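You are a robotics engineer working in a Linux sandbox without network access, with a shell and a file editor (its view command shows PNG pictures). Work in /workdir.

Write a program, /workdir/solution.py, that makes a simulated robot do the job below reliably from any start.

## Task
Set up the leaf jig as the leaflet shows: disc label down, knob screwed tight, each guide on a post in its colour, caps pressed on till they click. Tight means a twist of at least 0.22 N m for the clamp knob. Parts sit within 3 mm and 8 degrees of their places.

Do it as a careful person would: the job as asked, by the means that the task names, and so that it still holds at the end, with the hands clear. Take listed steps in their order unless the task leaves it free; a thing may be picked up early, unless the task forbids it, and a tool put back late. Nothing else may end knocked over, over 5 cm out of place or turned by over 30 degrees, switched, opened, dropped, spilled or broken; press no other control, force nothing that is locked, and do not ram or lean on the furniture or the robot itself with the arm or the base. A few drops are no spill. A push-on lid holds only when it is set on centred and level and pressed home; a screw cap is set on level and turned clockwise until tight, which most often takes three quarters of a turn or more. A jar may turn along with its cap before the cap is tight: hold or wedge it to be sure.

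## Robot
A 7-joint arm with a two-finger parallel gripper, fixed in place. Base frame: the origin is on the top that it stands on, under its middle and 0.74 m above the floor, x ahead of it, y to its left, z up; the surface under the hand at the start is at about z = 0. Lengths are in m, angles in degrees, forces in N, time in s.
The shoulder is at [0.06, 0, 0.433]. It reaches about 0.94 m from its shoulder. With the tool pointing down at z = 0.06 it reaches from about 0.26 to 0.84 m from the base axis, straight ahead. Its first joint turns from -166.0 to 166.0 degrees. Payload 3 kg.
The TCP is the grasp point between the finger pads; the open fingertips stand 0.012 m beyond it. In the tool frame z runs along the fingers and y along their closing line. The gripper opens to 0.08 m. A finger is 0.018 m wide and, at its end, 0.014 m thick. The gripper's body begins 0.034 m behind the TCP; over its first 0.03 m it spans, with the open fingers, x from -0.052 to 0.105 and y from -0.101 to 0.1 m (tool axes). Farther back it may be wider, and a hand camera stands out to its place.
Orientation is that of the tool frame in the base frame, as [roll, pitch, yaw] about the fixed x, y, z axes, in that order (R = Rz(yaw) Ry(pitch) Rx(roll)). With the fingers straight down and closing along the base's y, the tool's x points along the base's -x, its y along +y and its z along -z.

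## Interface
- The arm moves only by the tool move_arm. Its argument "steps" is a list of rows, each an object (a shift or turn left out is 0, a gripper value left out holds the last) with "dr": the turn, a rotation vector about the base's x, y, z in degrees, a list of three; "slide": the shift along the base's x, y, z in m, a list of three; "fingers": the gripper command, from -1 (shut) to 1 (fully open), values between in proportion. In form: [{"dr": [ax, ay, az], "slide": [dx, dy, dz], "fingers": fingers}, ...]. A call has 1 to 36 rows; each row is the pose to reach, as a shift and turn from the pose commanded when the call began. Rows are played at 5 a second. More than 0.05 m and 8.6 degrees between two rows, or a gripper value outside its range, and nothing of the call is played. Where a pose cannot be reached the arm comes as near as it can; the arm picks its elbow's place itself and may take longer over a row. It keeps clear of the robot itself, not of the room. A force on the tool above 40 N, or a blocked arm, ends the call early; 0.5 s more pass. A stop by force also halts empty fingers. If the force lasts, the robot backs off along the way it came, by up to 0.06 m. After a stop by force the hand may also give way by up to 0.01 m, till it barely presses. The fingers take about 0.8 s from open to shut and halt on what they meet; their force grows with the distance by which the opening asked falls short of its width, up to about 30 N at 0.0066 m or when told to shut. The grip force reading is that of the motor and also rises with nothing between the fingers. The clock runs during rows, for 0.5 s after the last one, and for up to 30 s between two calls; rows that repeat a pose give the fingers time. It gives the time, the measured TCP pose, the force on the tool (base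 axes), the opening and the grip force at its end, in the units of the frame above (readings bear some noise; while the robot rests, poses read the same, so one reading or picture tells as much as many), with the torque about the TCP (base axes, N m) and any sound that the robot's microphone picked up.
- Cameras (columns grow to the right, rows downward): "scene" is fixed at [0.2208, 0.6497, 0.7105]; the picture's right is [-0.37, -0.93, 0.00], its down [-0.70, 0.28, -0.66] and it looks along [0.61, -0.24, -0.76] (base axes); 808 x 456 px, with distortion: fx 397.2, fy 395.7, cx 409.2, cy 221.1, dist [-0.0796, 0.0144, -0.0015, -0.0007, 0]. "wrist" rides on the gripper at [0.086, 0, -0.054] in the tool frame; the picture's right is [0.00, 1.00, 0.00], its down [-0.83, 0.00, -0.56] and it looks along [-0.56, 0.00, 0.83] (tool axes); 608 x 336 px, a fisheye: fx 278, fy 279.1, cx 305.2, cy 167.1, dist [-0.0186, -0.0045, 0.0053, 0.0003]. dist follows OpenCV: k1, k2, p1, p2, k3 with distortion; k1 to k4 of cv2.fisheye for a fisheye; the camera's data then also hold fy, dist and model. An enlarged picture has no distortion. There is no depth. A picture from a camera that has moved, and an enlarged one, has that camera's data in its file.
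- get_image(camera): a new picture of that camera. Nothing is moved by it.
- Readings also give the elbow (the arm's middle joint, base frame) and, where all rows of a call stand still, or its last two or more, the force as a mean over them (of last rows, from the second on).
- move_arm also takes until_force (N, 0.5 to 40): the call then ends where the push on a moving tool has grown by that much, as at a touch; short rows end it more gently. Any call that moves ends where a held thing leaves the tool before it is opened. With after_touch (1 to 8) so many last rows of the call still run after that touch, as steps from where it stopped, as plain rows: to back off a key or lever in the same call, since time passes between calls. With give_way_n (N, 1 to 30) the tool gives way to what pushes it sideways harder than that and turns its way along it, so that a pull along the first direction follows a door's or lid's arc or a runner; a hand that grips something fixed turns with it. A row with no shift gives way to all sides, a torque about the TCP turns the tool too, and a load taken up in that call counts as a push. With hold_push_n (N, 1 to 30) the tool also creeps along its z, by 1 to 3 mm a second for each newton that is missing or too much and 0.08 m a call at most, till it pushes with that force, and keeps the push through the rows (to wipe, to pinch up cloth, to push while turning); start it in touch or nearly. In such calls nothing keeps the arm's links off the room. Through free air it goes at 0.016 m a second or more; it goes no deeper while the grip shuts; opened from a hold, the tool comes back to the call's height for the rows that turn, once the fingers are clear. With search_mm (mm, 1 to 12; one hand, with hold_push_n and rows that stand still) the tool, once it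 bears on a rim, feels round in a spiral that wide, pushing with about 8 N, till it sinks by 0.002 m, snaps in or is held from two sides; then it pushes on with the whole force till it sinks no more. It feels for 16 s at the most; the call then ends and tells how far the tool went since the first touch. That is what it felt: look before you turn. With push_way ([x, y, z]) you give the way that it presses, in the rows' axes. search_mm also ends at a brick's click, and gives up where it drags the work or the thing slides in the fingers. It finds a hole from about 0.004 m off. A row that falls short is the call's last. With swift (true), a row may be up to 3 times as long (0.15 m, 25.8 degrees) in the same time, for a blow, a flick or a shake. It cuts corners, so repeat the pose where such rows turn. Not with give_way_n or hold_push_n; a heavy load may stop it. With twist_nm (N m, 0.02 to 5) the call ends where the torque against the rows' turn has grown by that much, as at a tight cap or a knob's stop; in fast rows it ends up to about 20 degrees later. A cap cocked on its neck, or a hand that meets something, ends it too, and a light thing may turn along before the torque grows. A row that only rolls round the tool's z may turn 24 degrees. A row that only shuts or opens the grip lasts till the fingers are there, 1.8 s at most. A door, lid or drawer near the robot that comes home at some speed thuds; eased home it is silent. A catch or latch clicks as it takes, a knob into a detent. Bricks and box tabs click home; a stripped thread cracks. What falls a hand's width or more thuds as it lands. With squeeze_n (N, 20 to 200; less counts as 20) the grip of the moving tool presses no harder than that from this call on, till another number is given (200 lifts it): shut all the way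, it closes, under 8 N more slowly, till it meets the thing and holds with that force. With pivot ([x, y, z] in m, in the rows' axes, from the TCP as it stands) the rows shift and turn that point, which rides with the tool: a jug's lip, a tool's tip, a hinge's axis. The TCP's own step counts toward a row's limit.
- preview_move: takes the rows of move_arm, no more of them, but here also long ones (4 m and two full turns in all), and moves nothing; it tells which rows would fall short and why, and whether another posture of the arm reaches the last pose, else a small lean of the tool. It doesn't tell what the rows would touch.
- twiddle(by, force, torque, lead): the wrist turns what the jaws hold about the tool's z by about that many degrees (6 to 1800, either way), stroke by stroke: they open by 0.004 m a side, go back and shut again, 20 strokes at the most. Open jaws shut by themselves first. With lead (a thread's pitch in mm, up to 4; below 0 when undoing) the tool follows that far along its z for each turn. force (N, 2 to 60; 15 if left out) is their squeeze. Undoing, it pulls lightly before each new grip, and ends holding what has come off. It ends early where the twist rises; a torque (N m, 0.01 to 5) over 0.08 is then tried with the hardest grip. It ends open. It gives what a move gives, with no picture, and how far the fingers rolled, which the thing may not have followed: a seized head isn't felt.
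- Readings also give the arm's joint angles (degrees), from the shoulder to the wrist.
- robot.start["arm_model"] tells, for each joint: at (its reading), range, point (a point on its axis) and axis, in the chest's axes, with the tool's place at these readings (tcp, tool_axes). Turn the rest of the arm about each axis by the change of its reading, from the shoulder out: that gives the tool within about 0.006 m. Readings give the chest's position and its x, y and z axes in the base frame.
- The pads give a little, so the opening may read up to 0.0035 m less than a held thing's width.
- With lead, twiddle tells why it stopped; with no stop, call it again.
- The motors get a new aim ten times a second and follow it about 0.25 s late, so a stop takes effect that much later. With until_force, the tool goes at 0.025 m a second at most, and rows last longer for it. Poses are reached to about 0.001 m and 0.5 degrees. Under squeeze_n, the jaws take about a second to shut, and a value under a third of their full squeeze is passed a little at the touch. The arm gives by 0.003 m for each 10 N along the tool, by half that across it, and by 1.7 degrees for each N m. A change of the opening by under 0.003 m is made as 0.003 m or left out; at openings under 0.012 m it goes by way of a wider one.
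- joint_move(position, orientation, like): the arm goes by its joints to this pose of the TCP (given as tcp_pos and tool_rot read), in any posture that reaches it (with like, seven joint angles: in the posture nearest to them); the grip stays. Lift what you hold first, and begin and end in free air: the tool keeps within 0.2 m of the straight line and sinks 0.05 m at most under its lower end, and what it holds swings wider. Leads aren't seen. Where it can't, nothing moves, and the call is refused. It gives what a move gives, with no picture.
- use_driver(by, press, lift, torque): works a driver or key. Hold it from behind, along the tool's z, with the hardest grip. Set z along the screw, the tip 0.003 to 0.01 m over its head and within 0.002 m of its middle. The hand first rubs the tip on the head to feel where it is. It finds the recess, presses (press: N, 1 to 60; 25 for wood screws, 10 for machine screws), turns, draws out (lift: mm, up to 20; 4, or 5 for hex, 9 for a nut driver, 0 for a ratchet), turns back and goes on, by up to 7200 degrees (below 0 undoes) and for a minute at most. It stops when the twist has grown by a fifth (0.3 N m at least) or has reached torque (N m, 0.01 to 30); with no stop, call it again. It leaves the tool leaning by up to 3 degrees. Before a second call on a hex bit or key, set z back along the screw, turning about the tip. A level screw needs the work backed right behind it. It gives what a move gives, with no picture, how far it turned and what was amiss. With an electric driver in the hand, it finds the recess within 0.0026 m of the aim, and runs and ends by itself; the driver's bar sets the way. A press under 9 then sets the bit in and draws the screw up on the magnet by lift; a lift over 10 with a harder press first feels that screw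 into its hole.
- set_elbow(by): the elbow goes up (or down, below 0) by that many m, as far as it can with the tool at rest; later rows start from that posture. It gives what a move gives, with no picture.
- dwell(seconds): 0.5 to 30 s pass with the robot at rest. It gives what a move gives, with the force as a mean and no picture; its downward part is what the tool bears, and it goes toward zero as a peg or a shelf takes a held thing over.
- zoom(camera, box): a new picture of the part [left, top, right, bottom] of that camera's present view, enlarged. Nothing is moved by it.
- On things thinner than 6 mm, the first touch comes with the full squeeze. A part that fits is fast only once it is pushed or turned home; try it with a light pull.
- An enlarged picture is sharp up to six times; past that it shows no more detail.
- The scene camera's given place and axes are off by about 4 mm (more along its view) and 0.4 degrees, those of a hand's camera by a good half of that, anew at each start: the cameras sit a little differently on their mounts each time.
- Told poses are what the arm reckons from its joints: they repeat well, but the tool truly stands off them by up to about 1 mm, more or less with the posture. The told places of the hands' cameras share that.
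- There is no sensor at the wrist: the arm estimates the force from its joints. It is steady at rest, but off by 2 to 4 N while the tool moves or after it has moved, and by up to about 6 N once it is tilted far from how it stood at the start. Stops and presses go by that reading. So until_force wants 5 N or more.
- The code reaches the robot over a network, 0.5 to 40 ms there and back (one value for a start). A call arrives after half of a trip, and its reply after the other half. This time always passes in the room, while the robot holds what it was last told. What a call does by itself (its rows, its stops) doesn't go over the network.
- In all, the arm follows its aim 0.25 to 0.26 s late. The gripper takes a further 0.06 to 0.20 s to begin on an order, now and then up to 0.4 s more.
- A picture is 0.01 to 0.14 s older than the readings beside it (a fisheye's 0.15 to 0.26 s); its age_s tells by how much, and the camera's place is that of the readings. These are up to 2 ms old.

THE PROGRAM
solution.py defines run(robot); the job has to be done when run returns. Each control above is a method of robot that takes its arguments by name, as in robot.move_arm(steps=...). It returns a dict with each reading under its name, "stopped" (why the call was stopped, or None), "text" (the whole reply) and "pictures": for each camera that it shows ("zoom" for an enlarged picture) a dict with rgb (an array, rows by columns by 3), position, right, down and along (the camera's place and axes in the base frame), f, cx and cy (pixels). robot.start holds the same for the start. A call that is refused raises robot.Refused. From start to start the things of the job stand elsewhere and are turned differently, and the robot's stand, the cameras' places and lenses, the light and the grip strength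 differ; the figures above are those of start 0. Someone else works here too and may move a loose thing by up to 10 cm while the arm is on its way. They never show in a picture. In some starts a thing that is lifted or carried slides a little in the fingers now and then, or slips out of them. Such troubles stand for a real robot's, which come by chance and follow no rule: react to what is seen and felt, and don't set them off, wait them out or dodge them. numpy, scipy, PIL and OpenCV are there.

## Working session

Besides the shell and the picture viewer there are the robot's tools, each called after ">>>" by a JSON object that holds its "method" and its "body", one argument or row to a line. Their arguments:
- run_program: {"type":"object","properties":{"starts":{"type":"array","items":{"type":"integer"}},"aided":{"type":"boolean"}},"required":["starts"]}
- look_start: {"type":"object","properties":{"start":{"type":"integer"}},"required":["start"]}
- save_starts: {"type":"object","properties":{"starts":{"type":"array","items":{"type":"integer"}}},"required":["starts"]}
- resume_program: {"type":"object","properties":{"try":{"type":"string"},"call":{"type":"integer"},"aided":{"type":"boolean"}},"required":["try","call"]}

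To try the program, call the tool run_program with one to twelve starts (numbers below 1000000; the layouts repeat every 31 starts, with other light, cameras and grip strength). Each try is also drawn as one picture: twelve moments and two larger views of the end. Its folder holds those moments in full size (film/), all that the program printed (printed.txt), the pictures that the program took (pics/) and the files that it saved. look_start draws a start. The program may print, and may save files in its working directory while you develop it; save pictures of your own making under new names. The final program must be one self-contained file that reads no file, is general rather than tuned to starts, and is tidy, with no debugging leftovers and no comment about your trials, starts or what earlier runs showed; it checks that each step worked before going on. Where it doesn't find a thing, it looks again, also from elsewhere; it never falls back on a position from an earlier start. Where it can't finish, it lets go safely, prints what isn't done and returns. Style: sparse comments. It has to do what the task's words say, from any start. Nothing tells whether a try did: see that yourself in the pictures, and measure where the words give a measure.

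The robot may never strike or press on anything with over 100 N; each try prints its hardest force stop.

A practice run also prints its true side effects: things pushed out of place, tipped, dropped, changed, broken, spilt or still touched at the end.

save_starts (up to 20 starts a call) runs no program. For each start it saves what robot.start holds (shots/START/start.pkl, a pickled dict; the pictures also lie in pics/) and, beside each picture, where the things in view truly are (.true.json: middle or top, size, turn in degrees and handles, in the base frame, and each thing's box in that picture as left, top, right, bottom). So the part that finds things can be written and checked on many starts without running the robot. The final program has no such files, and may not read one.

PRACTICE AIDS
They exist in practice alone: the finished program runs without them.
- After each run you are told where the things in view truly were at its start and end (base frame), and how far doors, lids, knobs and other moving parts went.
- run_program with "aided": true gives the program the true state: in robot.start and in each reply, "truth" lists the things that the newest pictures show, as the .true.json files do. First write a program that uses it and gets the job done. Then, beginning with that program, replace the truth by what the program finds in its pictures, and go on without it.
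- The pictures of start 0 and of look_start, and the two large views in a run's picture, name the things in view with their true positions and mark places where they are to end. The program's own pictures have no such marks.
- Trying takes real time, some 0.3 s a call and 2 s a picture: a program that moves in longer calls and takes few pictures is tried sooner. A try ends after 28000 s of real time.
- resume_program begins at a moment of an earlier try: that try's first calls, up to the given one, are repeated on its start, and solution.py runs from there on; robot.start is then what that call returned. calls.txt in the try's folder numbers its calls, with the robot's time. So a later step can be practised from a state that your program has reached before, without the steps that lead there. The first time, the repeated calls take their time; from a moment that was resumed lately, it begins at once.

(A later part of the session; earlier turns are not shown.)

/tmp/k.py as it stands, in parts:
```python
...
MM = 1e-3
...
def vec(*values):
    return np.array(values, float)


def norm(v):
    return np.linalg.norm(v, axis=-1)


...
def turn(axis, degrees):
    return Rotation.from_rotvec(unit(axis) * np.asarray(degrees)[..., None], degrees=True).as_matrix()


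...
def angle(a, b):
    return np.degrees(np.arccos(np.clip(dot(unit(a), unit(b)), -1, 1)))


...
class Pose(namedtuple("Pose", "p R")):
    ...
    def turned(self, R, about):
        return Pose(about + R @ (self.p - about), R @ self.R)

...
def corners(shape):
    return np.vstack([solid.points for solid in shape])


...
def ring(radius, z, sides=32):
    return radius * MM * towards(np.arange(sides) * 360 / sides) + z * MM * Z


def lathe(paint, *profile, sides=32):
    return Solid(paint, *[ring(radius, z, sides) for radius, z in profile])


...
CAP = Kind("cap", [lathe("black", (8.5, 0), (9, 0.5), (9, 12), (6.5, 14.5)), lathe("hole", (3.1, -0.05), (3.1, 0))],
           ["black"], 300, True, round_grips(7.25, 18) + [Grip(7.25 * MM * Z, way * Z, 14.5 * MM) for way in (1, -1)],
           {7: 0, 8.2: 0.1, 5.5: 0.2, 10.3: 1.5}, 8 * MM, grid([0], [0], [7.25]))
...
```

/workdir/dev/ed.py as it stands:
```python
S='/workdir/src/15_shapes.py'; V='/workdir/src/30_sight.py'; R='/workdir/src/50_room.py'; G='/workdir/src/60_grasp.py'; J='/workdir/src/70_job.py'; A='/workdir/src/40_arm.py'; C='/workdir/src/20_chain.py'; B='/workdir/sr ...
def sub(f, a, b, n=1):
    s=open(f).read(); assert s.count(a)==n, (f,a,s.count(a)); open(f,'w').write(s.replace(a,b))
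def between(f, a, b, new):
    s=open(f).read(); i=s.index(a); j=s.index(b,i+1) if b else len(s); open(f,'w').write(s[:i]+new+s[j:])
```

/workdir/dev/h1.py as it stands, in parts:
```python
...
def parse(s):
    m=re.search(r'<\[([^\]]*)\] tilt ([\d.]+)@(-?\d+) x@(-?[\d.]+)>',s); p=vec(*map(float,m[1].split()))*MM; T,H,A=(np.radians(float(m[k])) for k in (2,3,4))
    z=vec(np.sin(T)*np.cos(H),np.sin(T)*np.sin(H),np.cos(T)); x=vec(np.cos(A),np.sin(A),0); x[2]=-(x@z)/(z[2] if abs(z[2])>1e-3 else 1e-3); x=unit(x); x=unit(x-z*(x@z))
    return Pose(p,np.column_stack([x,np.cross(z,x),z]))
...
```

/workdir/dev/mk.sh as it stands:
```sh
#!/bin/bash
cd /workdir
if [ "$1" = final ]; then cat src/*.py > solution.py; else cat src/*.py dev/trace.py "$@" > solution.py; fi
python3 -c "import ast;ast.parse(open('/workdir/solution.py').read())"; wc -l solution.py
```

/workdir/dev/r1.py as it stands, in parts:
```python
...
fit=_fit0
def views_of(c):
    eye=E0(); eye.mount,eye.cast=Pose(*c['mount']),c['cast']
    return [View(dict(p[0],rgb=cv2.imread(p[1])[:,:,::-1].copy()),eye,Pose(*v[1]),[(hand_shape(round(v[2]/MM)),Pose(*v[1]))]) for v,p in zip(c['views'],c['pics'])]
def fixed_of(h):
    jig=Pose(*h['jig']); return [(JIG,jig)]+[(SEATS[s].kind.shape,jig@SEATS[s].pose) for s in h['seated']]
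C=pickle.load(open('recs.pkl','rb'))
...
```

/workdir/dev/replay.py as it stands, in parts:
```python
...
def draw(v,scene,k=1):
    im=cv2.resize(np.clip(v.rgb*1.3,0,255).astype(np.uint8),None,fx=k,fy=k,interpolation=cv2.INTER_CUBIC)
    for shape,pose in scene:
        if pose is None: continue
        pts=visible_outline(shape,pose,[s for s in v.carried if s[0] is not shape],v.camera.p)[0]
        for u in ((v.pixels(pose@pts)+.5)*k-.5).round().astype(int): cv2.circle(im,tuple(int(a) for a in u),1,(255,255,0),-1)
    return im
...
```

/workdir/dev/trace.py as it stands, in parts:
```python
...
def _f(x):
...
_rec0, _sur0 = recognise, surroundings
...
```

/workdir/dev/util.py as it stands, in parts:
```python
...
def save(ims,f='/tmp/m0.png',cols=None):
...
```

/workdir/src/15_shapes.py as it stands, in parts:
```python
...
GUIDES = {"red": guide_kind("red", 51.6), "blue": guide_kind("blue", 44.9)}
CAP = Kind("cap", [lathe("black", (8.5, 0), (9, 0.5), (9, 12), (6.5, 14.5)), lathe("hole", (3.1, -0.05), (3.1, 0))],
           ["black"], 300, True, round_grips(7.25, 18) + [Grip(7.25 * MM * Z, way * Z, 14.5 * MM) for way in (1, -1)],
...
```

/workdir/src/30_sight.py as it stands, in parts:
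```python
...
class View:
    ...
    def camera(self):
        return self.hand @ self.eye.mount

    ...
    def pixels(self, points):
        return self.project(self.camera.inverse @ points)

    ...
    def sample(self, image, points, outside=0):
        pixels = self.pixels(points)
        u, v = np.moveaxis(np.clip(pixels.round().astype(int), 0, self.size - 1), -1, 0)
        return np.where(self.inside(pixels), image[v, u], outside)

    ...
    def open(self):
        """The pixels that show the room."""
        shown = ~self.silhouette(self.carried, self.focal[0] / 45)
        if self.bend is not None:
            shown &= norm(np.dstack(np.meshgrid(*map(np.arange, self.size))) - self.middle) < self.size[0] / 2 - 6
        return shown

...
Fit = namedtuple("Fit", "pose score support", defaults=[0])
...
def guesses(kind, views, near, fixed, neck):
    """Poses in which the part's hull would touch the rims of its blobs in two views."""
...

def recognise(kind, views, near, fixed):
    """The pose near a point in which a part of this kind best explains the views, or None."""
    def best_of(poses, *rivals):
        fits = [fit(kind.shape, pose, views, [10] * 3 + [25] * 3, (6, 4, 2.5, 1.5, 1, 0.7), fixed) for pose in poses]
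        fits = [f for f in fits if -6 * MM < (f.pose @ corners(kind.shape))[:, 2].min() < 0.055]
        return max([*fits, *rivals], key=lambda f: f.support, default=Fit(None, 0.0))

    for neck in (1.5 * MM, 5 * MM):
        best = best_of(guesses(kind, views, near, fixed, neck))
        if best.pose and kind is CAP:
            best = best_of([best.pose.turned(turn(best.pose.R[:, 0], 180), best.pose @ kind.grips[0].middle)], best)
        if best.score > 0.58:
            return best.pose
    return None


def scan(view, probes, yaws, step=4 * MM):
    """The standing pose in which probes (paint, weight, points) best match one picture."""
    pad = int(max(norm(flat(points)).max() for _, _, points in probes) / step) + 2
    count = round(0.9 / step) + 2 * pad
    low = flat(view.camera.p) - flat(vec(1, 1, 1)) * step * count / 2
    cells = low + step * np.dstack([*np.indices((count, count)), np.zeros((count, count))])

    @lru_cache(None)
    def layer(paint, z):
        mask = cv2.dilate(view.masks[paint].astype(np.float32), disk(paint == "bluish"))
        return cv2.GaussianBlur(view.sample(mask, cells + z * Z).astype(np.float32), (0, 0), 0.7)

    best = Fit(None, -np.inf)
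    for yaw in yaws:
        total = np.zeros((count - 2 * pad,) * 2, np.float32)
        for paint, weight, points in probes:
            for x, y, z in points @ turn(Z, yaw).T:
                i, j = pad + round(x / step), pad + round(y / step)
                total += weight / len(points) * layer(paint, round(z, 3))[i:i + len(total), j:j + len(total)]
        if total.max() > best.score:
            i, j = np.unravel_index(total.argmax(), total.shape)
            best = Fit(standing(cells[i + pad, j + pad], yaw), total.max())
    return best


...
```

```bash
cd /workdir/dev; cat > q.py <<'E'
exec(open('r1.py').read())
ims=[]
for i in (589,445,184,480):
  c=C[i]; vs=views_of(c); p=_rec0(CAP,vs,c['where'],fixed_of(c)); print(i,[(t['centre'],t['tilt']) for t in c['near']])
  for pose in (p,p.turned(turn(p.R[:,0],180),p@CAP.grips[0].middle)):
    f=fit(CAP.shape,pose,vs,[10]*3+[25]*3,(6,4,2.5,1.5,1,.7),fixed_of(c)); print('  ',_f(f))
    for v in vs:
      im=draw(v,[(CAP.shape,f.pose)],2); u=(v.pixels(f.pose@CAP.grips[0].middle)*2).astype(int); im=np.pad(im,((200,200),(200,200),(0,0)))[u[1]:u[1]+400,u[0]:u[0]+400]
      ims+=[cv2.resize(np.clip(im*1.4,0,255).astype(np.uint8),(260,260),interpolation=cv2.INTER_AREA)]
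save(ims,cols=6)
E
python q.py
```

```text
589 [([0.071, 0.501, 0.007], 180)]
   Fit(<[ 70.6 501.3   2.4] tilt 1.5@68 x@120.4> s=1.00 sup=498)
   Fit(<[ 70.7 501.4  14.9] tilt 179.9@-18 x@121.2> s=0.93 sup=503)
445 [([0.468, 0.148, 0.007], 180)]
   Fit(<[467.3 147.8   1.8] tilt 10.8@21 x@72.3> s=0.68 sup=72)
   Fit(<[468.  148.   14.4] tilt 179.2@13 x@84.9> s=0.87 sup=351)
184 [([0.029, 0.61, 0.01], 128)]
   Fit(<[ 47.5 614.1   1.5] tilt 0.1@-94 x@-10.9> s=0.98 sup=450)
   Fit(<[ 47.5 614.1  13.9] tilt 179.7@-6 x@-11.9> s=0.94 sup=487)
480 [([0.54, 0.154, 0.046], 180)]
   Fit(<[539.6 154.7  41.4] tilt 3.9@-96 x@151.7> s=0.88 sup=335)
   Fit(<[539.5 154.1  54. ] tilt 178.9@74 x@154.6> s=0.79 sup=347)
```

View /tmp/m0.png

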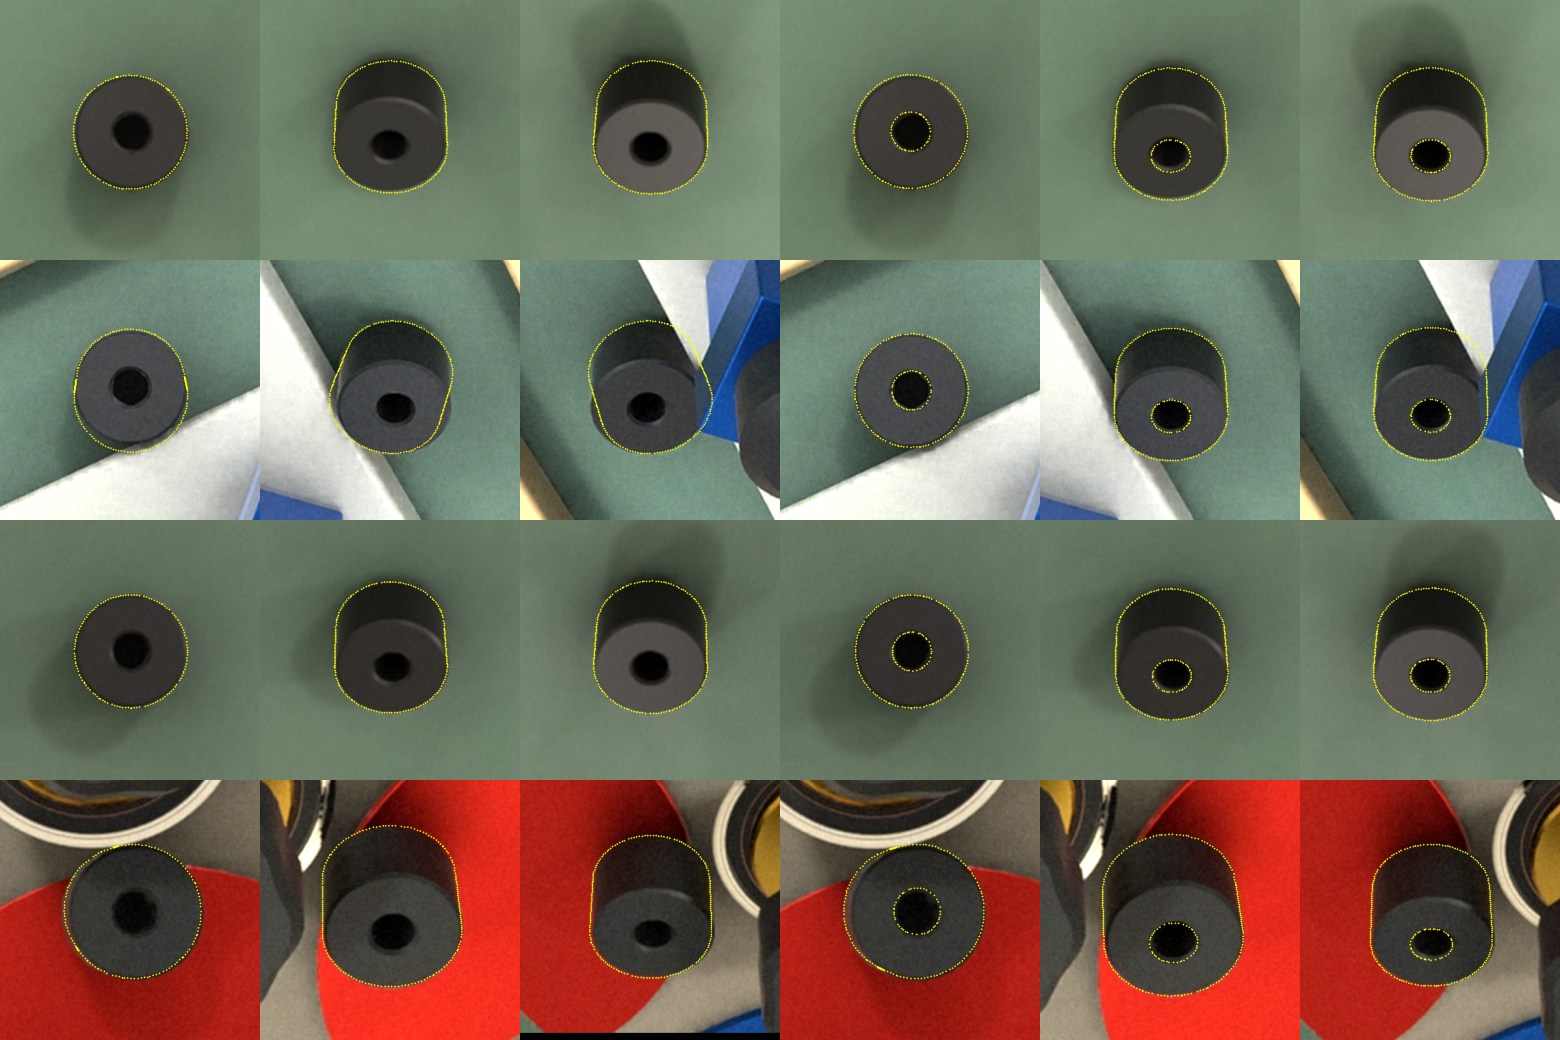

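```bash
cd /workdir/dev; cat > e.py <<'E'
exec(open('ed.py').read())
between(V,'def recognise(','def scan(','''def hole_votes(pose, views):
    """Of the views that would face a cap's open end, how many more show a hole there than don't."""
    shades = [[np.median(view.sample(view.rgb[..., 1], pose @ ring(radius, 0))) for radius in (1.2, 5.5)]
              for view in views if angle(pose.p - view.camera.p, pose.R[:, 2]) < 60]
    return sum(1 if middle < 0.65 * face else -1 for middle, face in shades)


def recognise(kind, views, near, fixed):
    """The pose near a point in which a part of this kind best explains the views, or None."""
    def best_of(poses, *rivals):
        fits = [fit(kind.shape, pose, views, [10] * 3 + [25] * 3, (6, 4, 2.5, 1.5, 1, 0.7), fixed) for pose in poses]
        fits = [f for f in fits if -6 * MM < (f.pose @ corners(kind.shape))[:, 2].min() < 0.055]
        return max([*fits, *rivals], key=lambda f: f.support + (100 * hole_votes(f.pose, views) if kind is CAP else 0),
                   default=Fit(None, 0.0))

    for neck in (1.5 * MM, 5 * MM):
        best = best_of(guesses(kind, views, near, fixed, neck))
        if best.pose and kind is CAP:
            best = best_of([best.pose.turned(turn(best.pose.R[:, 0], 180), best.pose @ kind.grips[0].middle)], best)
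        if best.score > 0.58:
            return best.pose
    return None


''')
sub(S,'''lathe("hole", (3.1, -0.05), (3.1, 0))''','''lathe("hole", (2.8, -0.05), (2.8, 0))''')
E
python e.py; cat > q.py <<'E'
exec(open('r1.py').read())
def two(i):
    c=C[i]; vs=views_of(c); p=_rec0(CAP,vs,c['where'],fixed_of(c))
    if p is None: return i,None,None,None,None
    m=p@CAP.grips[0].middle; t=min(c['truth'],key=lambda t:norm(vec(*t['centre'])-m))
    def rat(pose): return [np.median(v.sample(v.rgb[...,1],pose@ring(1.2,0)))/max(1,np.median(v.sample(v.rgb[...,1],pose@ring(5.5,0)))) for v in vs if angle(pose.p-v.camera.p,pose.R[:,2])<60]
    return i,norm(vec(*t['centre'])-m)/MM,angle(p.R[:,2],Z)-t['tilt'],rat(p),rat(p.turned(turn(p.R[:,0],180),m))
cv2.setNumThreads(1)
with Pool(2) as p: Rr=p.map(two,[i for i,c in enumerate(C) if c['kind']=='cap'],4)
print('missed',[i for i,e,*_ in Rr if e is None])
print('wrong',[(i,round(e),round(dt)) for i,e,dt,*_ in Rr if e is not None and (e>3.5 or abs(dt)>20)])
ok=[r for r in Rr if r[1] is not None and r[1]<3.5 and abs(r[2])<20]
np.set_printoptions(precision=2)
for k in (3,4):
    a=np.concatenate([r[k] for r in ok]); print(len(a),np.percentile(a,[0,1,5,25,50,75,95,99,100]))
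E
time OMP_NUM_THREADS=1 OPENBLAS_NUM_THREADS=1 timeout 578 python q.py
```

```text
missed [479, 481, 483, 486, 488, 490, 491, 496, 497, 498, 499, 500, 501, 503, 505, 507, 509, 513, 514, 587]
wrong [(184, 19, 51), (406, 11, 52), (446, 12, 59), (606, 26, 126)]
102 [0.03 0.03 0.04 0.09 0.13 0.18 0.68 1.03 1.06]
643 [0.88 0.95 0.97 1.   1.   1.   1.04 1.06 1.11]
real	4m26.943s
user	8m35.599s
sys	0m1.939s
```

```bash
cd /workdir; dev/mk.sh; python -c "import ast;ast.parse(open('solution.py').read())"; rm -rf runs/0{0,1}*_start*/pics 2>/dev/null; du -sh runs
```

```text
1975 solution.py
4.2G	runs
```

>>> {"method": "run_program", "body": {
  "starts": [138,144,146,147,148,149,150,151,152,153,154,155],
  "aided": true
}}

```text
start 138: the program ran to its end; ended at 1455 s after 1013 calls; force stops 0; side effects: none; picture: runs/039_start138/film.png
truly, at the start (base frame, m): leaf jig base middle [0.51, 0.162, 0.029], turned 124.0 degrees; recordable disc middle [0.722, 0.246, 0.071], turned 45.0 degrees; red arc guide middle [0.732, 0.451, 0.007], turned -178.0 degrees; blue arc guide middle [0.608, 0.283, 0.019], turned -137.0 degrees; red arc guide middle [0.39, 0.044, 0.019], turned 136.0 degrees; blue arc guide middle [0.321, -0.023, 0.019], turned 136.0 degrees; black post cap middle [0.649, 0.351, 0.019], turned -11.0 degrees; black post cap middle [0.697, 0.259, 0.019], turned 57.0 degrees; black post cap middle [0.275, -0.133, 0.009], turned 171.0 degrees; black post cap middle [0.379, -0.103, 0.019], turned -107.0 degrees; clamp knob middle [0.502, -0.015, 0.029], turned 22.0 degrees
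truly, at the end (base frame, m): leaf jig base middle [0.509, 0.161, 0.029], turned 124.0 degrees; recordable disc middle [0.509, 0.161, 0.037], turned 33.0 degrees; red arc guide middle [0.565, 0.151, 0.044], turned -11.0 degrees; blue arc guide middle [0.498, 0.103, 0.044], turned -101.0 degrees; red arc guide middle [0.454, 0.173, 0.044], turned 169.0 degrees; blue arc guide middle [0.521, 0.221, 0.044], turned 79.0 degrees; black post cap middle [0.524, 0.237, 0.058], turned -9.0 degrees; black post cap middle [0.494, 0.086, 0.058], turned 29.0 degrees; black post cap middle [0.585, 0.147, 0.058], turned 104.0 degrees; black post cap middle [0.434, 0.176, 0.058], turned -56.0 degrees; clamp knob middle [0.509, 0.161, 0.054], turned -128.0 degrees; jig knob board middle [0.386, -0.018, 0.006], turned -134.0 degrees; leaf jig leaflet middle [0.703, -0.057, 0.133], turned -139.0 degrees; jig disc board middle [0.679, 0.29, 0.016], turned -135.0 degrees
Trying again: the arm didn't get there (stopped in row 6: the held thing left the tool; the commanded pose is now the measured one)
Trying again: the arm didn't get there (stopped in row 6: the held thing left the tool; the commanded pose is now the measured one)
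Trying again: the arm didn't get there (the held thing left the tool; the commanded pose is now the measured one)
Trying again: the red guide has turned in the fingers
Trying again: the arm didn't get there (the held thing left the tool; the commanded pose is now the measured one)
The leaf jig is set up.
calls 1013 wall 1324 cpu 108

start 144: the program ran to its end; ended at 1012 s after 647 calls; force stops 0; side effects: none; picture: runs/039_start144/film.png
truly, at the start (base frame, m): leaf jig base middle [0.265, 0.37, 0.029], turned -90.0 degrees; recordable disc middle [0.335, 0.567, 0.071], turned 88.0 degrees; red arc guide middle [0.191, 0.67, 0.019], turned 128.0 degrees; blue arc guide middle [0.228, 0.524, 0.019], turned 178.0 degrees; red arc guide middle [0.247, 0.227, 0.019], turned 62.0 degrees; blue arc guide middle [0.24, 0.12, 0.019], turned 178.0 degrees; black post cap middle [0.341, 0.682, 0.007], turned -65.0 degrees; black post cap middle [0.292, 0.52, 0.019], turned 37.0 degrees; black post cap middle [0.362, 0.263, 0.019], turned -34.0 degrees; black post cap middle [0.34, 0.046, 0.009], turned -5.0 degrees; clamp knob middle [0.334, 0.132, 0.029], turned -80.0 degrees; jig disc board middle [0.273, 0.57, 0.016], turned -92.0 degrees; jig knob board middle [0.272, 0.168, 0.006], turned -94.0 degrees
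truly, at the end (base frame, m): leaf jig base middle [0.264, 0.369, 0.029], turned -92.0 degrees; recordable disc middle [0.265, 0.369, 0.037], turned 88.0 degrees; red arc guide middle [0.226, 0.411, 0.044], turned 133.0 degrees; blue arc guide middle [0.308, 0.41, 0.044], turned 44.0 degrees; red arc guide middle [0.303, 0.328, 0.044], turned -47.0 degrees; blue arc guide middle [0.22, 0.328, 0.044], turned -137.0 degrees; black post cap middle [0.317, 0.313, 0.058], turned -41.0 degrees; black post cap middle [0.321, 0.422, 0.058], turned 30.0 degrees; black post cap middle [0.212, 0.425, 0.058], turned -51.0 degrees; black post cap middle [0.208, 0.316, 0.058], turned 95.0 degrees; clamp knob middle [0.264, 0.369, 0.054], turned -47.0 degrees; jig knob board middle [0.272, 0.168, 0.006], turned -94.0 degrees; jig disc board middle [0.273, 0.57, 0.016], turned -92.0 degrees; leaf jig leaflet middle [0.538, 0.293, 0.133], turned -81.0 degrees
Trying again: there is no room to set the cap down
The leaf jig is set up.
calls 647 wall 957 cpu 62

start 146: the program ran to its end; ended at 974 s after 617 calls; force stops 0; side effects: none; picture: runs/039_start146/film.png
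truly, at the start (base frame, m): leaf jig base middle [0.52, 0.145, 0.029], turned -135.0 degrees; recordable disc middle [0.722, 0.246, 0.071], turned 45.0 degrees; red arc guide middle [0.703, 0.385, 0.019], turned 103.0 degrees; blue arc guide middle [0.583, 0.299, 0.019], turned -134.0 degrees; red arc guide middle [0.386, 0.052, 0.019], turned 138.0 degrees; blue arc guide middle [0.319, -0.017, 0.019], turned 138.0 degrees; black post cap middle [0.697, 0.276, 0.019], turned -98.0 degrees; black post cap middle [0.66, 0.175, 0.019], turned -40.0 degrees; black post cap middle [0.476, 0.039, 0.019], turned -44.0 degrees; black post cap middle [0.345, -0.11, 0.019], turned 111.0 degrees; clamp knob middle [0.389, -0.079, 0.029], turned -46.0 degrees; orange club t-shirt middle [0.214, -0.265, 0.039], its own corners (two of the hem, then the upper outer ends) [[0.135, -0.208, 0.006], [0.186, -0.283, 0.006], [0.221, -0.362, 0.005], [0.246, -0.182, 0.005]], the middle of its top edge [0.31, -0.309, 0.015], 21% lying open; jig knob board middle [0.383, -0.01, 0.006], turned -132.0 degrees; shirt basket middle [0.212, -0.269, 0.033], turned -135.0 degrees
truly, at the end (base frame, m): leaf jig base middle [0.519, 0.144, 0.029], turned -135.0 degrees; recordable disc middle [0.519, 0.144, 0.037], turned 45.0 degrees; red arc guide middle [0.518, 0.088, 0.044], turned -90.0 degrees; blue arc guide middle [0.459, 0.145, 0.044], turned -180.0 degrees; red arc guide middle [0.52, 0.201, 0.044], turned 90.0 degrees; blue arc guide middle [0.579, 0.144, 0.044], turned -1.0 degrees; black post cap middle [0.518, 0.067, 0.058], turned -107.0 degrees; black post cap middle [0.596, 0.144, 0.058], turned 146.0 degrees; black post cap middle [0.519, 0.221, 0.058], turned -19.0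 degrees; black post cap middle [0.442, 0.145, 0.058], turned -165.0 degrees; clamp knob middle [0.519, 0.144, 0.054], turned -21.0 degrees; leaf jig leaflet middle [0.772, 0.035, 0.133], turned -140.0 degrees; jig disc board middle [0.679, 0.29, 0.016], turned -135.0 degrees; jig knob board middle [0.383, -0.01, 0.006], turned -132.0 degrees
Trying again: the arm didn't get there (the held thing left the tool; the commanded pose is now the measured one)
Trying again: the arm didn't get there (stopped in row 4: the held thing left the tool; the commanded pose is now the measured one)
The leaf jig is set up.
calls 617 wall 968 cpu 54

start 147: the program ran to its end; ended at 956 s after 619 calls; force stops 0; side effects: none; picture: runs/039_start147/film.png
truly, at the start (base frame, m): leaf jig base middle [0.491, 0.192, 0.029], turned -49.0 degrees; recordable disc middle [0.722, 0.246, 0.071], turned 45.0 degrees; red arc guide middle [0.775, 0.429, 0.007], turned 135.0 degrees; blue arc guide middle [0.614, 0.286, 0.019], turned 135.0 degrees; red arc guide middle [0.396, 0.05, 0.019], turned -3.0 degrees; blue arc guide middle [0.311, -0.029, 0.019], turned -178.0 degrees; black post cap middle [0.708, 0.288, 0.019], turned 6.0 degrees; black post cap middle [0.652, 0.197, 0.019], turned 108.0 degrees; black post cap middle [0.518, 0.011, 0.007], turned -170.0 degrees; black post cap middle [0.356, -0.14, 0.019], turned -76.0 degrees; clamp knob middle [0.436, -0.064, 0.029], turned -4.0 degrees; jig disc board middle [0.679, 0.29, 0.016], turned -135.0 degrees; jig knob board middle [0.375, -0.014, 0.006], turned -135.0 degrees
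truly, at the end (base frame, m): leaf jig base middle [0.491, 0.191, 0.029], turned -49.0 degrees; recordable disc middle [0.491, 0.191, 0.037], turned 41.0 degrees; red arc guide middle [0.548, 0.187, 0.044], turned -3.0 degrees; blue arc guide middle [0.495, 0.251, 0.044], turned 86.0 degrees; red arc guide middle [0.435, 0.195, 0.044], turned 177.0 degrees; blue arc guide middle [0.488, 0.131, 0.044], turned -94.0 degrees; black post cap middle [0.486, 0.114, 0.058], turned -23.0 degrees; black post cap middle [0.568, 0.186, 0.058], turned 119.0 degrees; black post cap middle [0.414, 0.196, 0.058], turned -149.0 degrees; black post cap middle [0.496, 0.268, 0.058], turned -30.0 degrees; clamp knob middle [0.491, 0.191, 0.054], turned 13.0 degrees; jig disc board middle [0.679, 0.29, 0.016], turned -135.0 degrees; jig knob board middle [0.375, -0.014, 0.006], turned -135.0 degrees; leaf jig leaflet middle [0.73, -0.047, 0.133], turned -139.0 degrees
Trying again: the arm didn't get there (the held thing left the tool; the commanded pose is now the measured one)
The leaf jig is set up.
calls 619 wall 939 cpu 55

start 148: the program ran to its end; ended at 949 s after 595 calls; force stops 1, the hardest at 44 N; side effects: none; picture: runs/039_start148/film.png
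truly, at the start (base frame, m): leaf jig base middle [0.265, 0.47, 0.029], turned -90.0 degrees; recordable disc middle [0.337, 0.685, 0.071], turned 90.0 degrees; red arc guide middle [0.243, 0.786, 0.019], turned -29.0 degrees; blue arc guide middle [0.232, 0.637, 0.019], turned 180.0 degrees; red arc guide middle [0.23, 0.312, 0.019], turned 1.0 degrees; blue arc guide middle [0.233, 0.215, 0.019], turned 178.0 degrees; black post cap middle [0.175, 0.623, 0.007], turned -176.0 degrees; black post cap middle [0.347, 0.588, 0.019], turned -2.0 degrees; black post cap middle [0.329, 0.145, 0.007], turned 34.0 degrees; black post cap middle [0.353, 0.198, 0.019], turned -67.0 degrees; clamp knob middle [0.399, 0.257, 0.018], turned -94.0 degrees; jig knob board middle [0.278, 0.261, 0.006], turned -92.0 degrees; leaf jig leaflet middle [0.524, 0.549, 0.133], turned -79.0 degrees; orange club t-shirt middle [0.339, -0.036, 0.039], its own corners (two of the hem, then the upper outer ends) [[0.242, -0.052, 0.006], [0.331, -0.069, 0.006], [0.412, -0.1, 0.005], [0.303, 0.045, 0.005]], the middle of its top edge [0.438, 0.001, 0.015], 21% lying open; shirt basket middle [0.34, -0.04, 0.033], turned -90.0 degrees; jig disc board middle [0.275, 0.685, 0.016], turned -90.0 degrees
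truly, at the end (base frame, m): leaf jig base middle [0.265, 0.466, 0.029], turned -91.0 degrees; recordable disc middle [0.265, 0.466, 0.037], turned 89.0 degrees; red arc guide middle [0.226, 0.507, 0.044], turned 134.0 degrees; blue arc guide middle [0.221, 0.425, 0.044], turned -136.0 degrees; red arc guide middle [0.304, 0.426, 0.044], turned -46.0 degrees; blue arc guide middle [0.308, 0.509, 0.044], turned 44.0 degrees; black post cap middle [0.32, 0.52, 0.058], turned -152.0 degrees; black post cap middle [0.318, 0.411, 0.058], turned 85.0 degrees; black post cap middle [0.209, 0.413, 0.058], turned 157.0 degrees; black post cap middle [0.211, 0.522, 0.058], turned -42.0 degrees; clamp knob middle [0.265, 0.466, 0.054], turned -49.0 degrees; jig knob board middle [0.278, 0.261, 0.006], turned -92.0 degrees; leaf jig leaflet middle [0.524, 0.549, 0.133], turned -79.0 degrees; jig disc board middle [0.275, 0.685, 0.016], turned -90.0 degrees
The leaf jig is set up.
calls 595 wall 901 cpu 53

start 149: the program ran to its end; ended at 1189 s after 780 calls; force stops 0; side effects: none; picture: runs/039_start149/film.png
truly, at the start (base frame, m): leaf jig base middle [0.52, 0.145, 0.029], turned -135.0 degrees; recordable disc middle [0.722, 0.247, 0.071], turned 47.0 degrees; red arc guide middle [0.679, 0.342, 0.019], turned -134.0 degrees; blue arc guide middle [0.612, 0.282, 0.019], turned 137.0 degrees; red arc guide middle [0.374, 0.079, 0.019], turned 88.0 degrees; blue arc guide middle [0.31, -0.027, 0.019], turned -93.0 degrees; black post cap middle [0.574, 0.36, 0.01], turned 34.0 degrees; black post cap middle [0.641, 0.213, 0.019], turned -133.0 degrees; black post cap middle [0.481, -0.036, 0.019], turned 53.0 degrees; black post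 cap middle [0.407, -0.101, 0.019], turned 120.0 degrees; clamp knob middle [0.336, -0.128, 0.029], turned 107.0 degrees
truly, at the end (base frame, m): leaf jig base middle [0.519, 0.144, 0.029], turned -136.0 degrees; recordable disc middle [0.519, 0.144, 0.037], turned 43.0 degrees; red arc guide middle [0.518, 0.087, 0.044], turned -92.0 degrees; blue arc guide middle [0.46, 0.146, 0.044], turned 180.0 degrees; red arc guide middle [0.521, 0.201, 0.044], turned 88.0 degrees; blue arc guide middle [0.579, 0.143, 0.044], turned -1.0 degrees; black post cap middle [0.596, 0.142, 0.058], turned -168.0 degrees; black post cap middle [0.521, 0.221, 0.058], turned 161.0 degrees; black post cap middle [0.442, 0.146, 0.058], turned 69.0 degrees; black post cap middle [0.517, 0.067, 0.058], turned -139.0 degrees; clamp knob middle [0.519, 0.144, 0.054], turned 143.0 degrees; leaf jig leaflet middle [0.628, -0.09, 0.133], turned -131.0 degrees; jig disc board middle [0.676, 0.289, 0.016], turned -133.0 degrees; jig knob board middle [0.37, -0.016, 0.006], turned -140.0 degrees
Trying again: the arm didn't get there (stopped in row 3: the held thing left the tool; the commanded pose is now the measured one)
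Trying again: the arm didn't get there (stopped in row 5: the held thing left the tool; the commanded pose is now the measured one)
Trying again: the arm didn't get there (stopped in row 5: the held thing left the tool; the commanded pose is now the measured one)
Trying again: the arm didn't get there (the held thing left the tool; the commanded pose is now the measured one)
Trying again: the cap is no longer where it was
Trying again: the arm didn't get there (the held thing left the tool; the commanded pose is now the measured one)
The leaf jig is set up.
calls 780 wall 1086 cpu 73

start 150: the program ran to its end; ended at 991 s after 635 calls; force stops 0; side effects: none; picture: runs/039_start150/film.png
truly, at the start (base frame, m): leaf jig base middle [0.265, 0.37, 0.029], turned -90.0 degrees; recordable disc middle [0.336, 0.581, 0.071], turned 93.0 degrees; red arc guide middle [0.204, 0.701, 0.014], turned 85.0 degrees; blue arc guide middle [0.24, 0.577, 0.019], turned 86.0 degrees; red arc guide middle [0.256, 0.207, 0.019], turned 95.0 degrees; blue arc guide middle [0.232, 0.106, 0.019], turned -179.0 degrees; black post cap middle [0.314, 0.521, 0.019], turned 167.0 degrees; black post cap middle [0.361, 0.136, 0.019], turned -13.0 degrees; black post cap middle [0.332, 0.285, 0.01], turned -122.0 degrees; clamp knob middle [0.354, 0.065, 0.029], turned 174.0 degrees; leaf jig leaflet middle [0.529, 0.266, 0.133], turned -97.0 degrees; jig knob board middle [0.275, 0.155, 0.006], turned -89.0 degrees; orange club t-shirt middle [0.339, -0.136, 0.039], its own corners (two of the hem, then the upper outer ends) [[0.242, -0.152, 0.006], [0.331, -0.169, 0.006], [0.412, -0.2, 0.005], [0.303, -0.055, 0.005]], the middle of its top edge [0.438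, -0.099, 0.015], 21% lying open; shirt basket middle [0.34, -0.14, 0.033], turned -90.0 degrees
truly, at the end (base frame, m): leaf jig base middle [0.265, 0.369, 0.029], turned -90.0 degrees; recordable disc middle [0.265, 0.369, 0.037], turned 89.0 degrees; red arc guide middle [0.305, 0.328, 0.044], turned -45.0 degrees; blue arc guide middle [0.307, 0.411, 0.044], turned 45.0 degrees; red arc guide middle [0.225, 0.41, 0.044], turned 135.0 degrees; blue arc guide middle [0.222, 0.327, 0.044], turned -135.0 degrees; black post cap middle [0.211, 0.424, 0.058], turned -157.0 degrees; black post cap middle [0.319, 0.423, 0.058], turned -76.0 degrees; black post cap middle [0.319, 0.314, 0.058], turned 95.0 degrees; black post cap middle [0.21, 0.315, 0.058], turned -64.0 degrees; clamp knob middle [0.265, 0.369, 0.054], turned -149.0 degrees; jig knob board middle [0.275, 0.155, 0.006], turned -89.0 degrees; jig disc board middle [0.274, 0.578, 0.016], turned -87.0 degrees; leaf jig leaflet middle [0.529, 0.266, 0.133], turned -97.0 degrees
Trying again: there is no room to set the cap down
The leaf jig is set up.
calls 635 wall 926 cpu 61

start 151: the program ran to its end; ended at 924 s after 577 calls; force stops 0; side effects: none; picture: runs/039_start151/film.png
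truly, at the start (base frame, m): leaf jig base middle [0.243, 0.473, 0.029], turned -93.0 degrees; recordable disc middle [0.345, 0.691, 0.071], turned 86.0 degrees; red arc guide middle [0.212, 0.78, 0.019], turned -89.0 degrees; blue arc guide middle [0.195, 0.633, 0.019], turned 131.0 degrees; red arc guide middle [0.235, 0.303, 0.019], turned -180.0 degrees; blue arc guide middle [0.232, 0.207, 0.019], turned -180.0 degrees; black post cap middle [0.322, 0.718, 0.019], turned -1.0 degrees; black post cap middle [0.273, 0.681, 0.019], turned -154.0 degrees; black post cap middle [0.174, 0.308, 0.007], turned 151.0 degrees; black post cap middle [0.182, 0.37, 0.007], turned 112.0 degrees; clamp knob middle [0.341, 0.227, 0.029], turned 46.0 degrees; jig disc board middle [0.283, 0.695, 0.016], turned -94.0 degrees
truly, at the end (base frame, m): leaf jig base middle [0.243, 0.471, 0.029], turned -95.0 degrees; recordable disc middle [0.244, 0.471, 0.037], turned 84.0 degrees; red arc guide middle [0.279, 0.428, 0.044], turned -50.0 degrees; blue arc guide middle [0.289, 0.51, 0.044], turned 39.0 degrees; red arc guide middle [0.207, 0.515, 0.044], turned 130.0 degrees; blue arc guide middle [0.197, 0.433, 0.044], turned -141.0 degrees; black post cap middle [0.184, 0.422, 0.058], turned 23.0 degrees; black post cap middle [0.293, 0.412, 0.058], turned -136.0 degrees; black post cap middle [0.194, 0.53, 0.058], turned -110.0 degrees; black post cap middle [0.303, 0.521, 0.058], turned 49.0 degrees; clamp knob middle [0.243, 0.471, 0.054], turned 69.0 degrees; jig knob board middle [0.275, 0.255, 0.006], turned -90.0 degrees; leaf jig leaflet middle [0.519, 0.405, 0.133], turned -84.0 degrees; jig disc board middle [0.283, 0.695, 0.016], turned -94.0 degrees
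The leaf jig is set up.
calls 577 wall 884 cpu 55

start 152: the program ran to its end; ended at 1004 s after 658 calls; force stops 1, the hardest at 63 N; side effects: none; picture: runs/039_start152/film.png
truly, at the start (base frame, m): leaf jig base middle [0.52, 0.145, 0.029], turned -135.0 degrees; recordable disc middle [0.722, 0.246, 0.071], turned 45.0 degrees; red arc guide middle [0.766, 0.418, 0.007], turned 173.0 degrees; blue arc guide middle [0.584, 0.307, 0.019], turned 81.0 degrees; red arc guide middle [0.386, 0.058, 0.019], turned 133.0 degrees; blue arc guide middle [0.313, -0.004, 0.019], turned 133.0 degrees; black post cap middle [0.648, 0.402, 0.007], turned 35.0 degrees; black post cap middle [0.643, 0.23, 0.019], turned 120.0 degrees; black post cap middle [0.473, -0.017, 0.019], turned -77.0 degrees; black post cap middle [0.34, -0.133, 0.007], turned 139.0 degrees; clamp knob middle [0.405, -0.065, 0.029], turned 125.0 degrees; jig knob board middle [0.378, -0.003, 0.006], turned -137.0 degrees; leaf jig leaflet middle [0.732, 0.008, 0.133], turned -136.0 degrees; jig disc board middle [0.679, 0.29, 0.016], turned -135.0 degrees; orange club t-shirt middle [0.214, -0.265, 0.039], its own corners (two of the hem, then the upper outer ends) [[0.135, -0.208, 0.006], [0.186, -0.283, 0.006], [0.221, -0.362, 0.005], [0.246, -0.182, 0.005]], the middle of its top edge [0.31, -0.309, 0.015], 21% lying open
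truly, at the end (base frame, m): leaf jig base middle [0.519, 0.145, 0.029], turned -136.0 degrees; recordable disc middle [0.52, 0.145, 0.037], turned 43.0 degrees; red arc guide middle [0.519, 0.088, 0.044], turned -90.0 degrees; blue arc guide middle [0.579, 0.144, 0.044], turned 0.0 degrees; red arc guide middle [0.52, 0.201, 0.044], turned 91.0 degrees; blue arc guide middle [0.46, 0.146, 0.044], turned 180.0 degrees; black post cap middle [0.518, 0.068, 0.058], turned 115.0 degrees; black post cap middle [0.596, 0.144, 0.058], turned 101.0 degrees; black post cap middle [0.442, 0.146, 0.058], turned -65.0 degrees; black post cap middle [0.52, 0.222, 0.058], turned -157.0 degrees; clamp knob middle [0.519, 0.145, 0.054], turned 140.0 degrees; leaf jig leaflet middle [0.732, 0.008, 0.133], turned -136.0 degrees; jig knob board middle [0.378, -0.003, 0.006], turned -137.0 degrees; jig disc board middle [0.679, 0.289, 0.016], turned -135.0 degrees
The leaf jig is set up.
calls 658 wall 988 cpu 58

start 153: the program ran to its end; ended at 1069 s after 674 calls; force stops 0; side effects: none; picture: runs/039_start153/film.png
truly, at the start (base frame, m): leaf jig base middle [0.196, 0.477, 0.029], turned -9.0 degrees; recordable disc middle [0.337, 0.685, 0.071], turned 90.0 degrees; red arc guide middle [0.217, 0.777, 0.019], turned -69.0 degrees; blue arc guide middle [0.226, 0.636, 0.019], turned 32.0 degrees; red arc guide middle [0.225, 0.318, 0.019], turned -49.0 degrees; blue arc guide middle [0.232, 0.207, 0.019], turned -180.0 degrees; black post cap middle [0.302, 0.613, 0.019], turned 100.0 degrees; black post cap middle [0.378, 0.268, 0.007], turned 103.0 degrees; black post cap middle [0.285, 0.173, 0.019], turned 153.0 degrees; clamp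 knob middle [0.426, 0.085, 0.017], turned 116.0 degrees; orange club t-shirt middle [0.339, -0.036, 0.039], its own corners (two of the hem, then the upper outer ends) [[0.242, -0.052, 0.006], [0.331, -0.069, 0.006], [0.412, -0.1, 0.005], [0.303, 0.045, 0.005]], the middle of its top edge [0.438, 0.0, 0.015], 21% lying open; shirt basket middle [0.34, -0.04, 0.033], turned -90.0 degrees; jig knob board middle [0.275, 0.255, 0.006], turned -90.0 degrees
truly, at the end (base frame, m): leaf jig base middle [0.196, 0.476, 0.029], turned -10.0 degrees; recordable disc middle [0.197, 0.476, 0.037], turned 79.0 degrees; red arc guide middle [0.243, 0.509, 0.044], turned 36.0 degrees; blue arc guide middle [0.231, 0.427, 0.044], turned -55.0 degrees; red arc guide middle [0.15, 0.444, 0.044], turned -145.0 degrees; blue arc guide middle [0.162, 0.525, 0.044], turned 124.0 degrees; black post cap middle [0.259, 0.52, 0.058], turned -75.0 degrees; black post cap middle [0.133, 0.431, 0.058], turned 95.0 degrees; black post cap middle [0.152, 0.539, 0.058], turned 85.0 degrees; black post cap middle [0.241, 0.413, 0.058], turned 170.0 degrees; clamp knob middle [0.196, 0.476, 0.054], turned 64.0 degrees; jig disc board middle [0.275, 0.685, 0.016], turned -90.0 degrees; leaf jig leaflet middle [0.529, 0.559, 0.133], turned -103.0 degrees; jig knob board middle [0.275, 0.255, 0.006], turned -90.0 degrees
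Trying again: the arm didn't get there (stopped in row 6: the held thing left the tool; the commanded pose is now the measured one)
The leaf jig is set up.
calls 674 wall 1036 cpu 63

start 154: the program ran to its end; ended at 1087 s after 727 calls; force stops 0; side effects: none; picture: runs/039_start154/film.png
truly, at the start (base frame, m): leaf jig base middle [0.52, 0.145, 0.029], turned -135.0 degrees; recordable disc middle [0.722, 0.246, 0.071], turned 45.0 degrees; red arc guide middle [0.741, 0.459, 0.007], turned 173.0 degrees; blue arc guide middle [0.579, 0.275, 0.019], turned -180.0 degrees; red arc guide middle [0.381, 0.048, 0.019], turned 135.0 degrees; blue arc guide middle [0.31, -0.018, 0.019], turned 135.0 degrees; black post cap middle [0.706, 0.272, 0.019], turned 148.0 degrees; black post cap middle [0.655, 0.249, 0.019], turned 105.0 degrees; black post cap middle [0.49, 0.054, 0.01], turned -94.0 degrees; black post cap middle [0.426, -0.081, 0.019], turned -108.0 degrees; clamp knob middle [0.37, -0.115, 0.029], turned -11.0 degrees; jig disc board middle [0.679, 0.29, 0.016], turned -135.0 degrees; leaf jig leaflet middle [0.657, -0.075, 0.133], turned -144.0 degrees; jig knob board middle [0.375, -0.014, 0.006], turned -135.0 degrees
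truly, at the end (base frame, m): leaf jig base middle [0.519, 0.144, 0.029], turned -136.0 degrees; recordable disc middle [0.519, 0.144, 0.037], turned 44.0 degrees; red arc guide middle [0.518, 0.088, 0.044], turned -91.0 degrees; blue arc guide middle [0.459, 0.146, 0.044], turned -180.0 degrees; red arc guide middle [0.52, 0.201, 0.044], turned 90.0 degrees; blue arc guide middle [0.579, 0.143, 0.044], turned -2.0 degrees; black post cap middle [0.596, 0.143, 0.058], turned -177.0 degrees; black post cap middle [0.518, 0.067, 0.058], turned 92.0 degrees; black post cap middle [0.52, 0.221, 0.058], turned 146.0 degrees; black post cap middle [0.442, 0.145, 0.058], turned -78.0 degrees; clamp knob middle [0.519, 0.144, 0.054], turned -1.0 degrees; jig disc board middle [0.679, 0.29, 0.016], turned -135.0 degrees; leaf jig leaflet middle [0.657, -0.075, 0.133], turned -144.0 degrees; jig knob board middle [0.375, -0.014, 0.006], turned -135.0 degrees
Trying again: the red guide is no longer where it was
Trying again: the fingers met something on the way to the cap
The leaf jig is set up.
calls 727 wall 1029 cpu 68

start 155: the program ran to its end; ended at 1426 s after 957 calls; force stops 0; side effects: none; picture: runs/039_start155/film.png
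truly, at the start (base frame, m): leaf jig base middle [0.52, 0.145, 0.029], turned -135.0 degrees; recordable disc middle [0.722, 0.246, 0.071], turned 45.0 degrees; red arc guide middle [0.747, 0.401, 0.014], turned -46.0 degrees; blue arc guide middle [0.59, 0.273, 0.019], turned -99.0 degrees; red arc guide middle [0.422, 0.031, 0.019], turned -132.0 degrees; blue arc guide middle [0.325, -0.032, 0.019], turned 143.0 degrees; black post cap middle [0.779, 0.353, 0.007], turned -5.0 degrees; black post cap middle [0.64, 0.216, 0.019], turned -135.0 degrees; black post cap middle [0.541, -0.033, 0.009], turned -137.0 degrees; black post cap middle [0.402, -0.133, 0.009], turned -138.0 degrees; clamp knob middle [0.438, -0.069, 0.029], turned 9.0 degrees; leaf jig leaflet middle [0.688, -0.052, 0.133], turned -143.0 degrees; jig knob board middle [0.375, -0.014, 0.006], turned -135.0 degrees; jig disc board middle [0.679, 0.29, 0.016], turned -135.0 degrees
truly, at the end (base frame, m): leaf jig base middle [0.519, 0.144, 0.029], turned -135.0 degrees; recordable disc middle [0.519, 0.144, 0.037], turned 44.0 degrees; red arc guide middle [0.519, 0.201, 0.044], turned 90.0 degrees; blue arc guide middle [0.579, 0.145, 0.044], turned 0.0 degrees; red arc guide middle [0.519, 0.088, 0.044], turned -90.0 degrees; blue arc guide middle [0.459, 0.144, 0.044], turned -180.0 degrees; black post cap middle [0.596, 0.145, 0.058], turned 174.0 degrees; black post cap middle [0.519, 0.221, 0.058], turned -125.0 degrees; black post cap middle [0.442, 0.144, 0.058], turned -177.0 degrees; black post cap middle [0.519, 0.067, 0.058], turned 27.0 degrees; clamp knob middle [0.519, 0.144, 0.054], turned 25.0 degrees; jig knob board middle [0.375, -0.014, 0.006], turned -135.0 degrees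; jig disc board middle [0.679, 0.29, 0.016], turned -135.0 degrees; leaf jig leaflet middle [0.688, -0.052, 0.133], turned -143.0 degrees
The leaf jig is set up.
calls 957 wall 1342 cpu 96
```

```bash
cd /workdir/dev; for r in 152 148; do n=$(grep -n "above 40\|force on the tool was\|too hard\|40 N" ../runs/039_start$r/trace.txt | head -1 | cut -d: -f1); grep -n "stopped" ../runs/039_start$r/trace.txt | grep -v "changed by as much\|sank\|snapped" | cut -c1-240; done
```

```text
560: 439  . move_arm {'hold_push_n': 30} [522.3 217.9  63.7] F [ 1.  -0.7 -0.4] w 0.0174 24.5 q  stopped in row 3: the force on the tool passed its limit at 63 N (the readings are from after the stop); the c 
```

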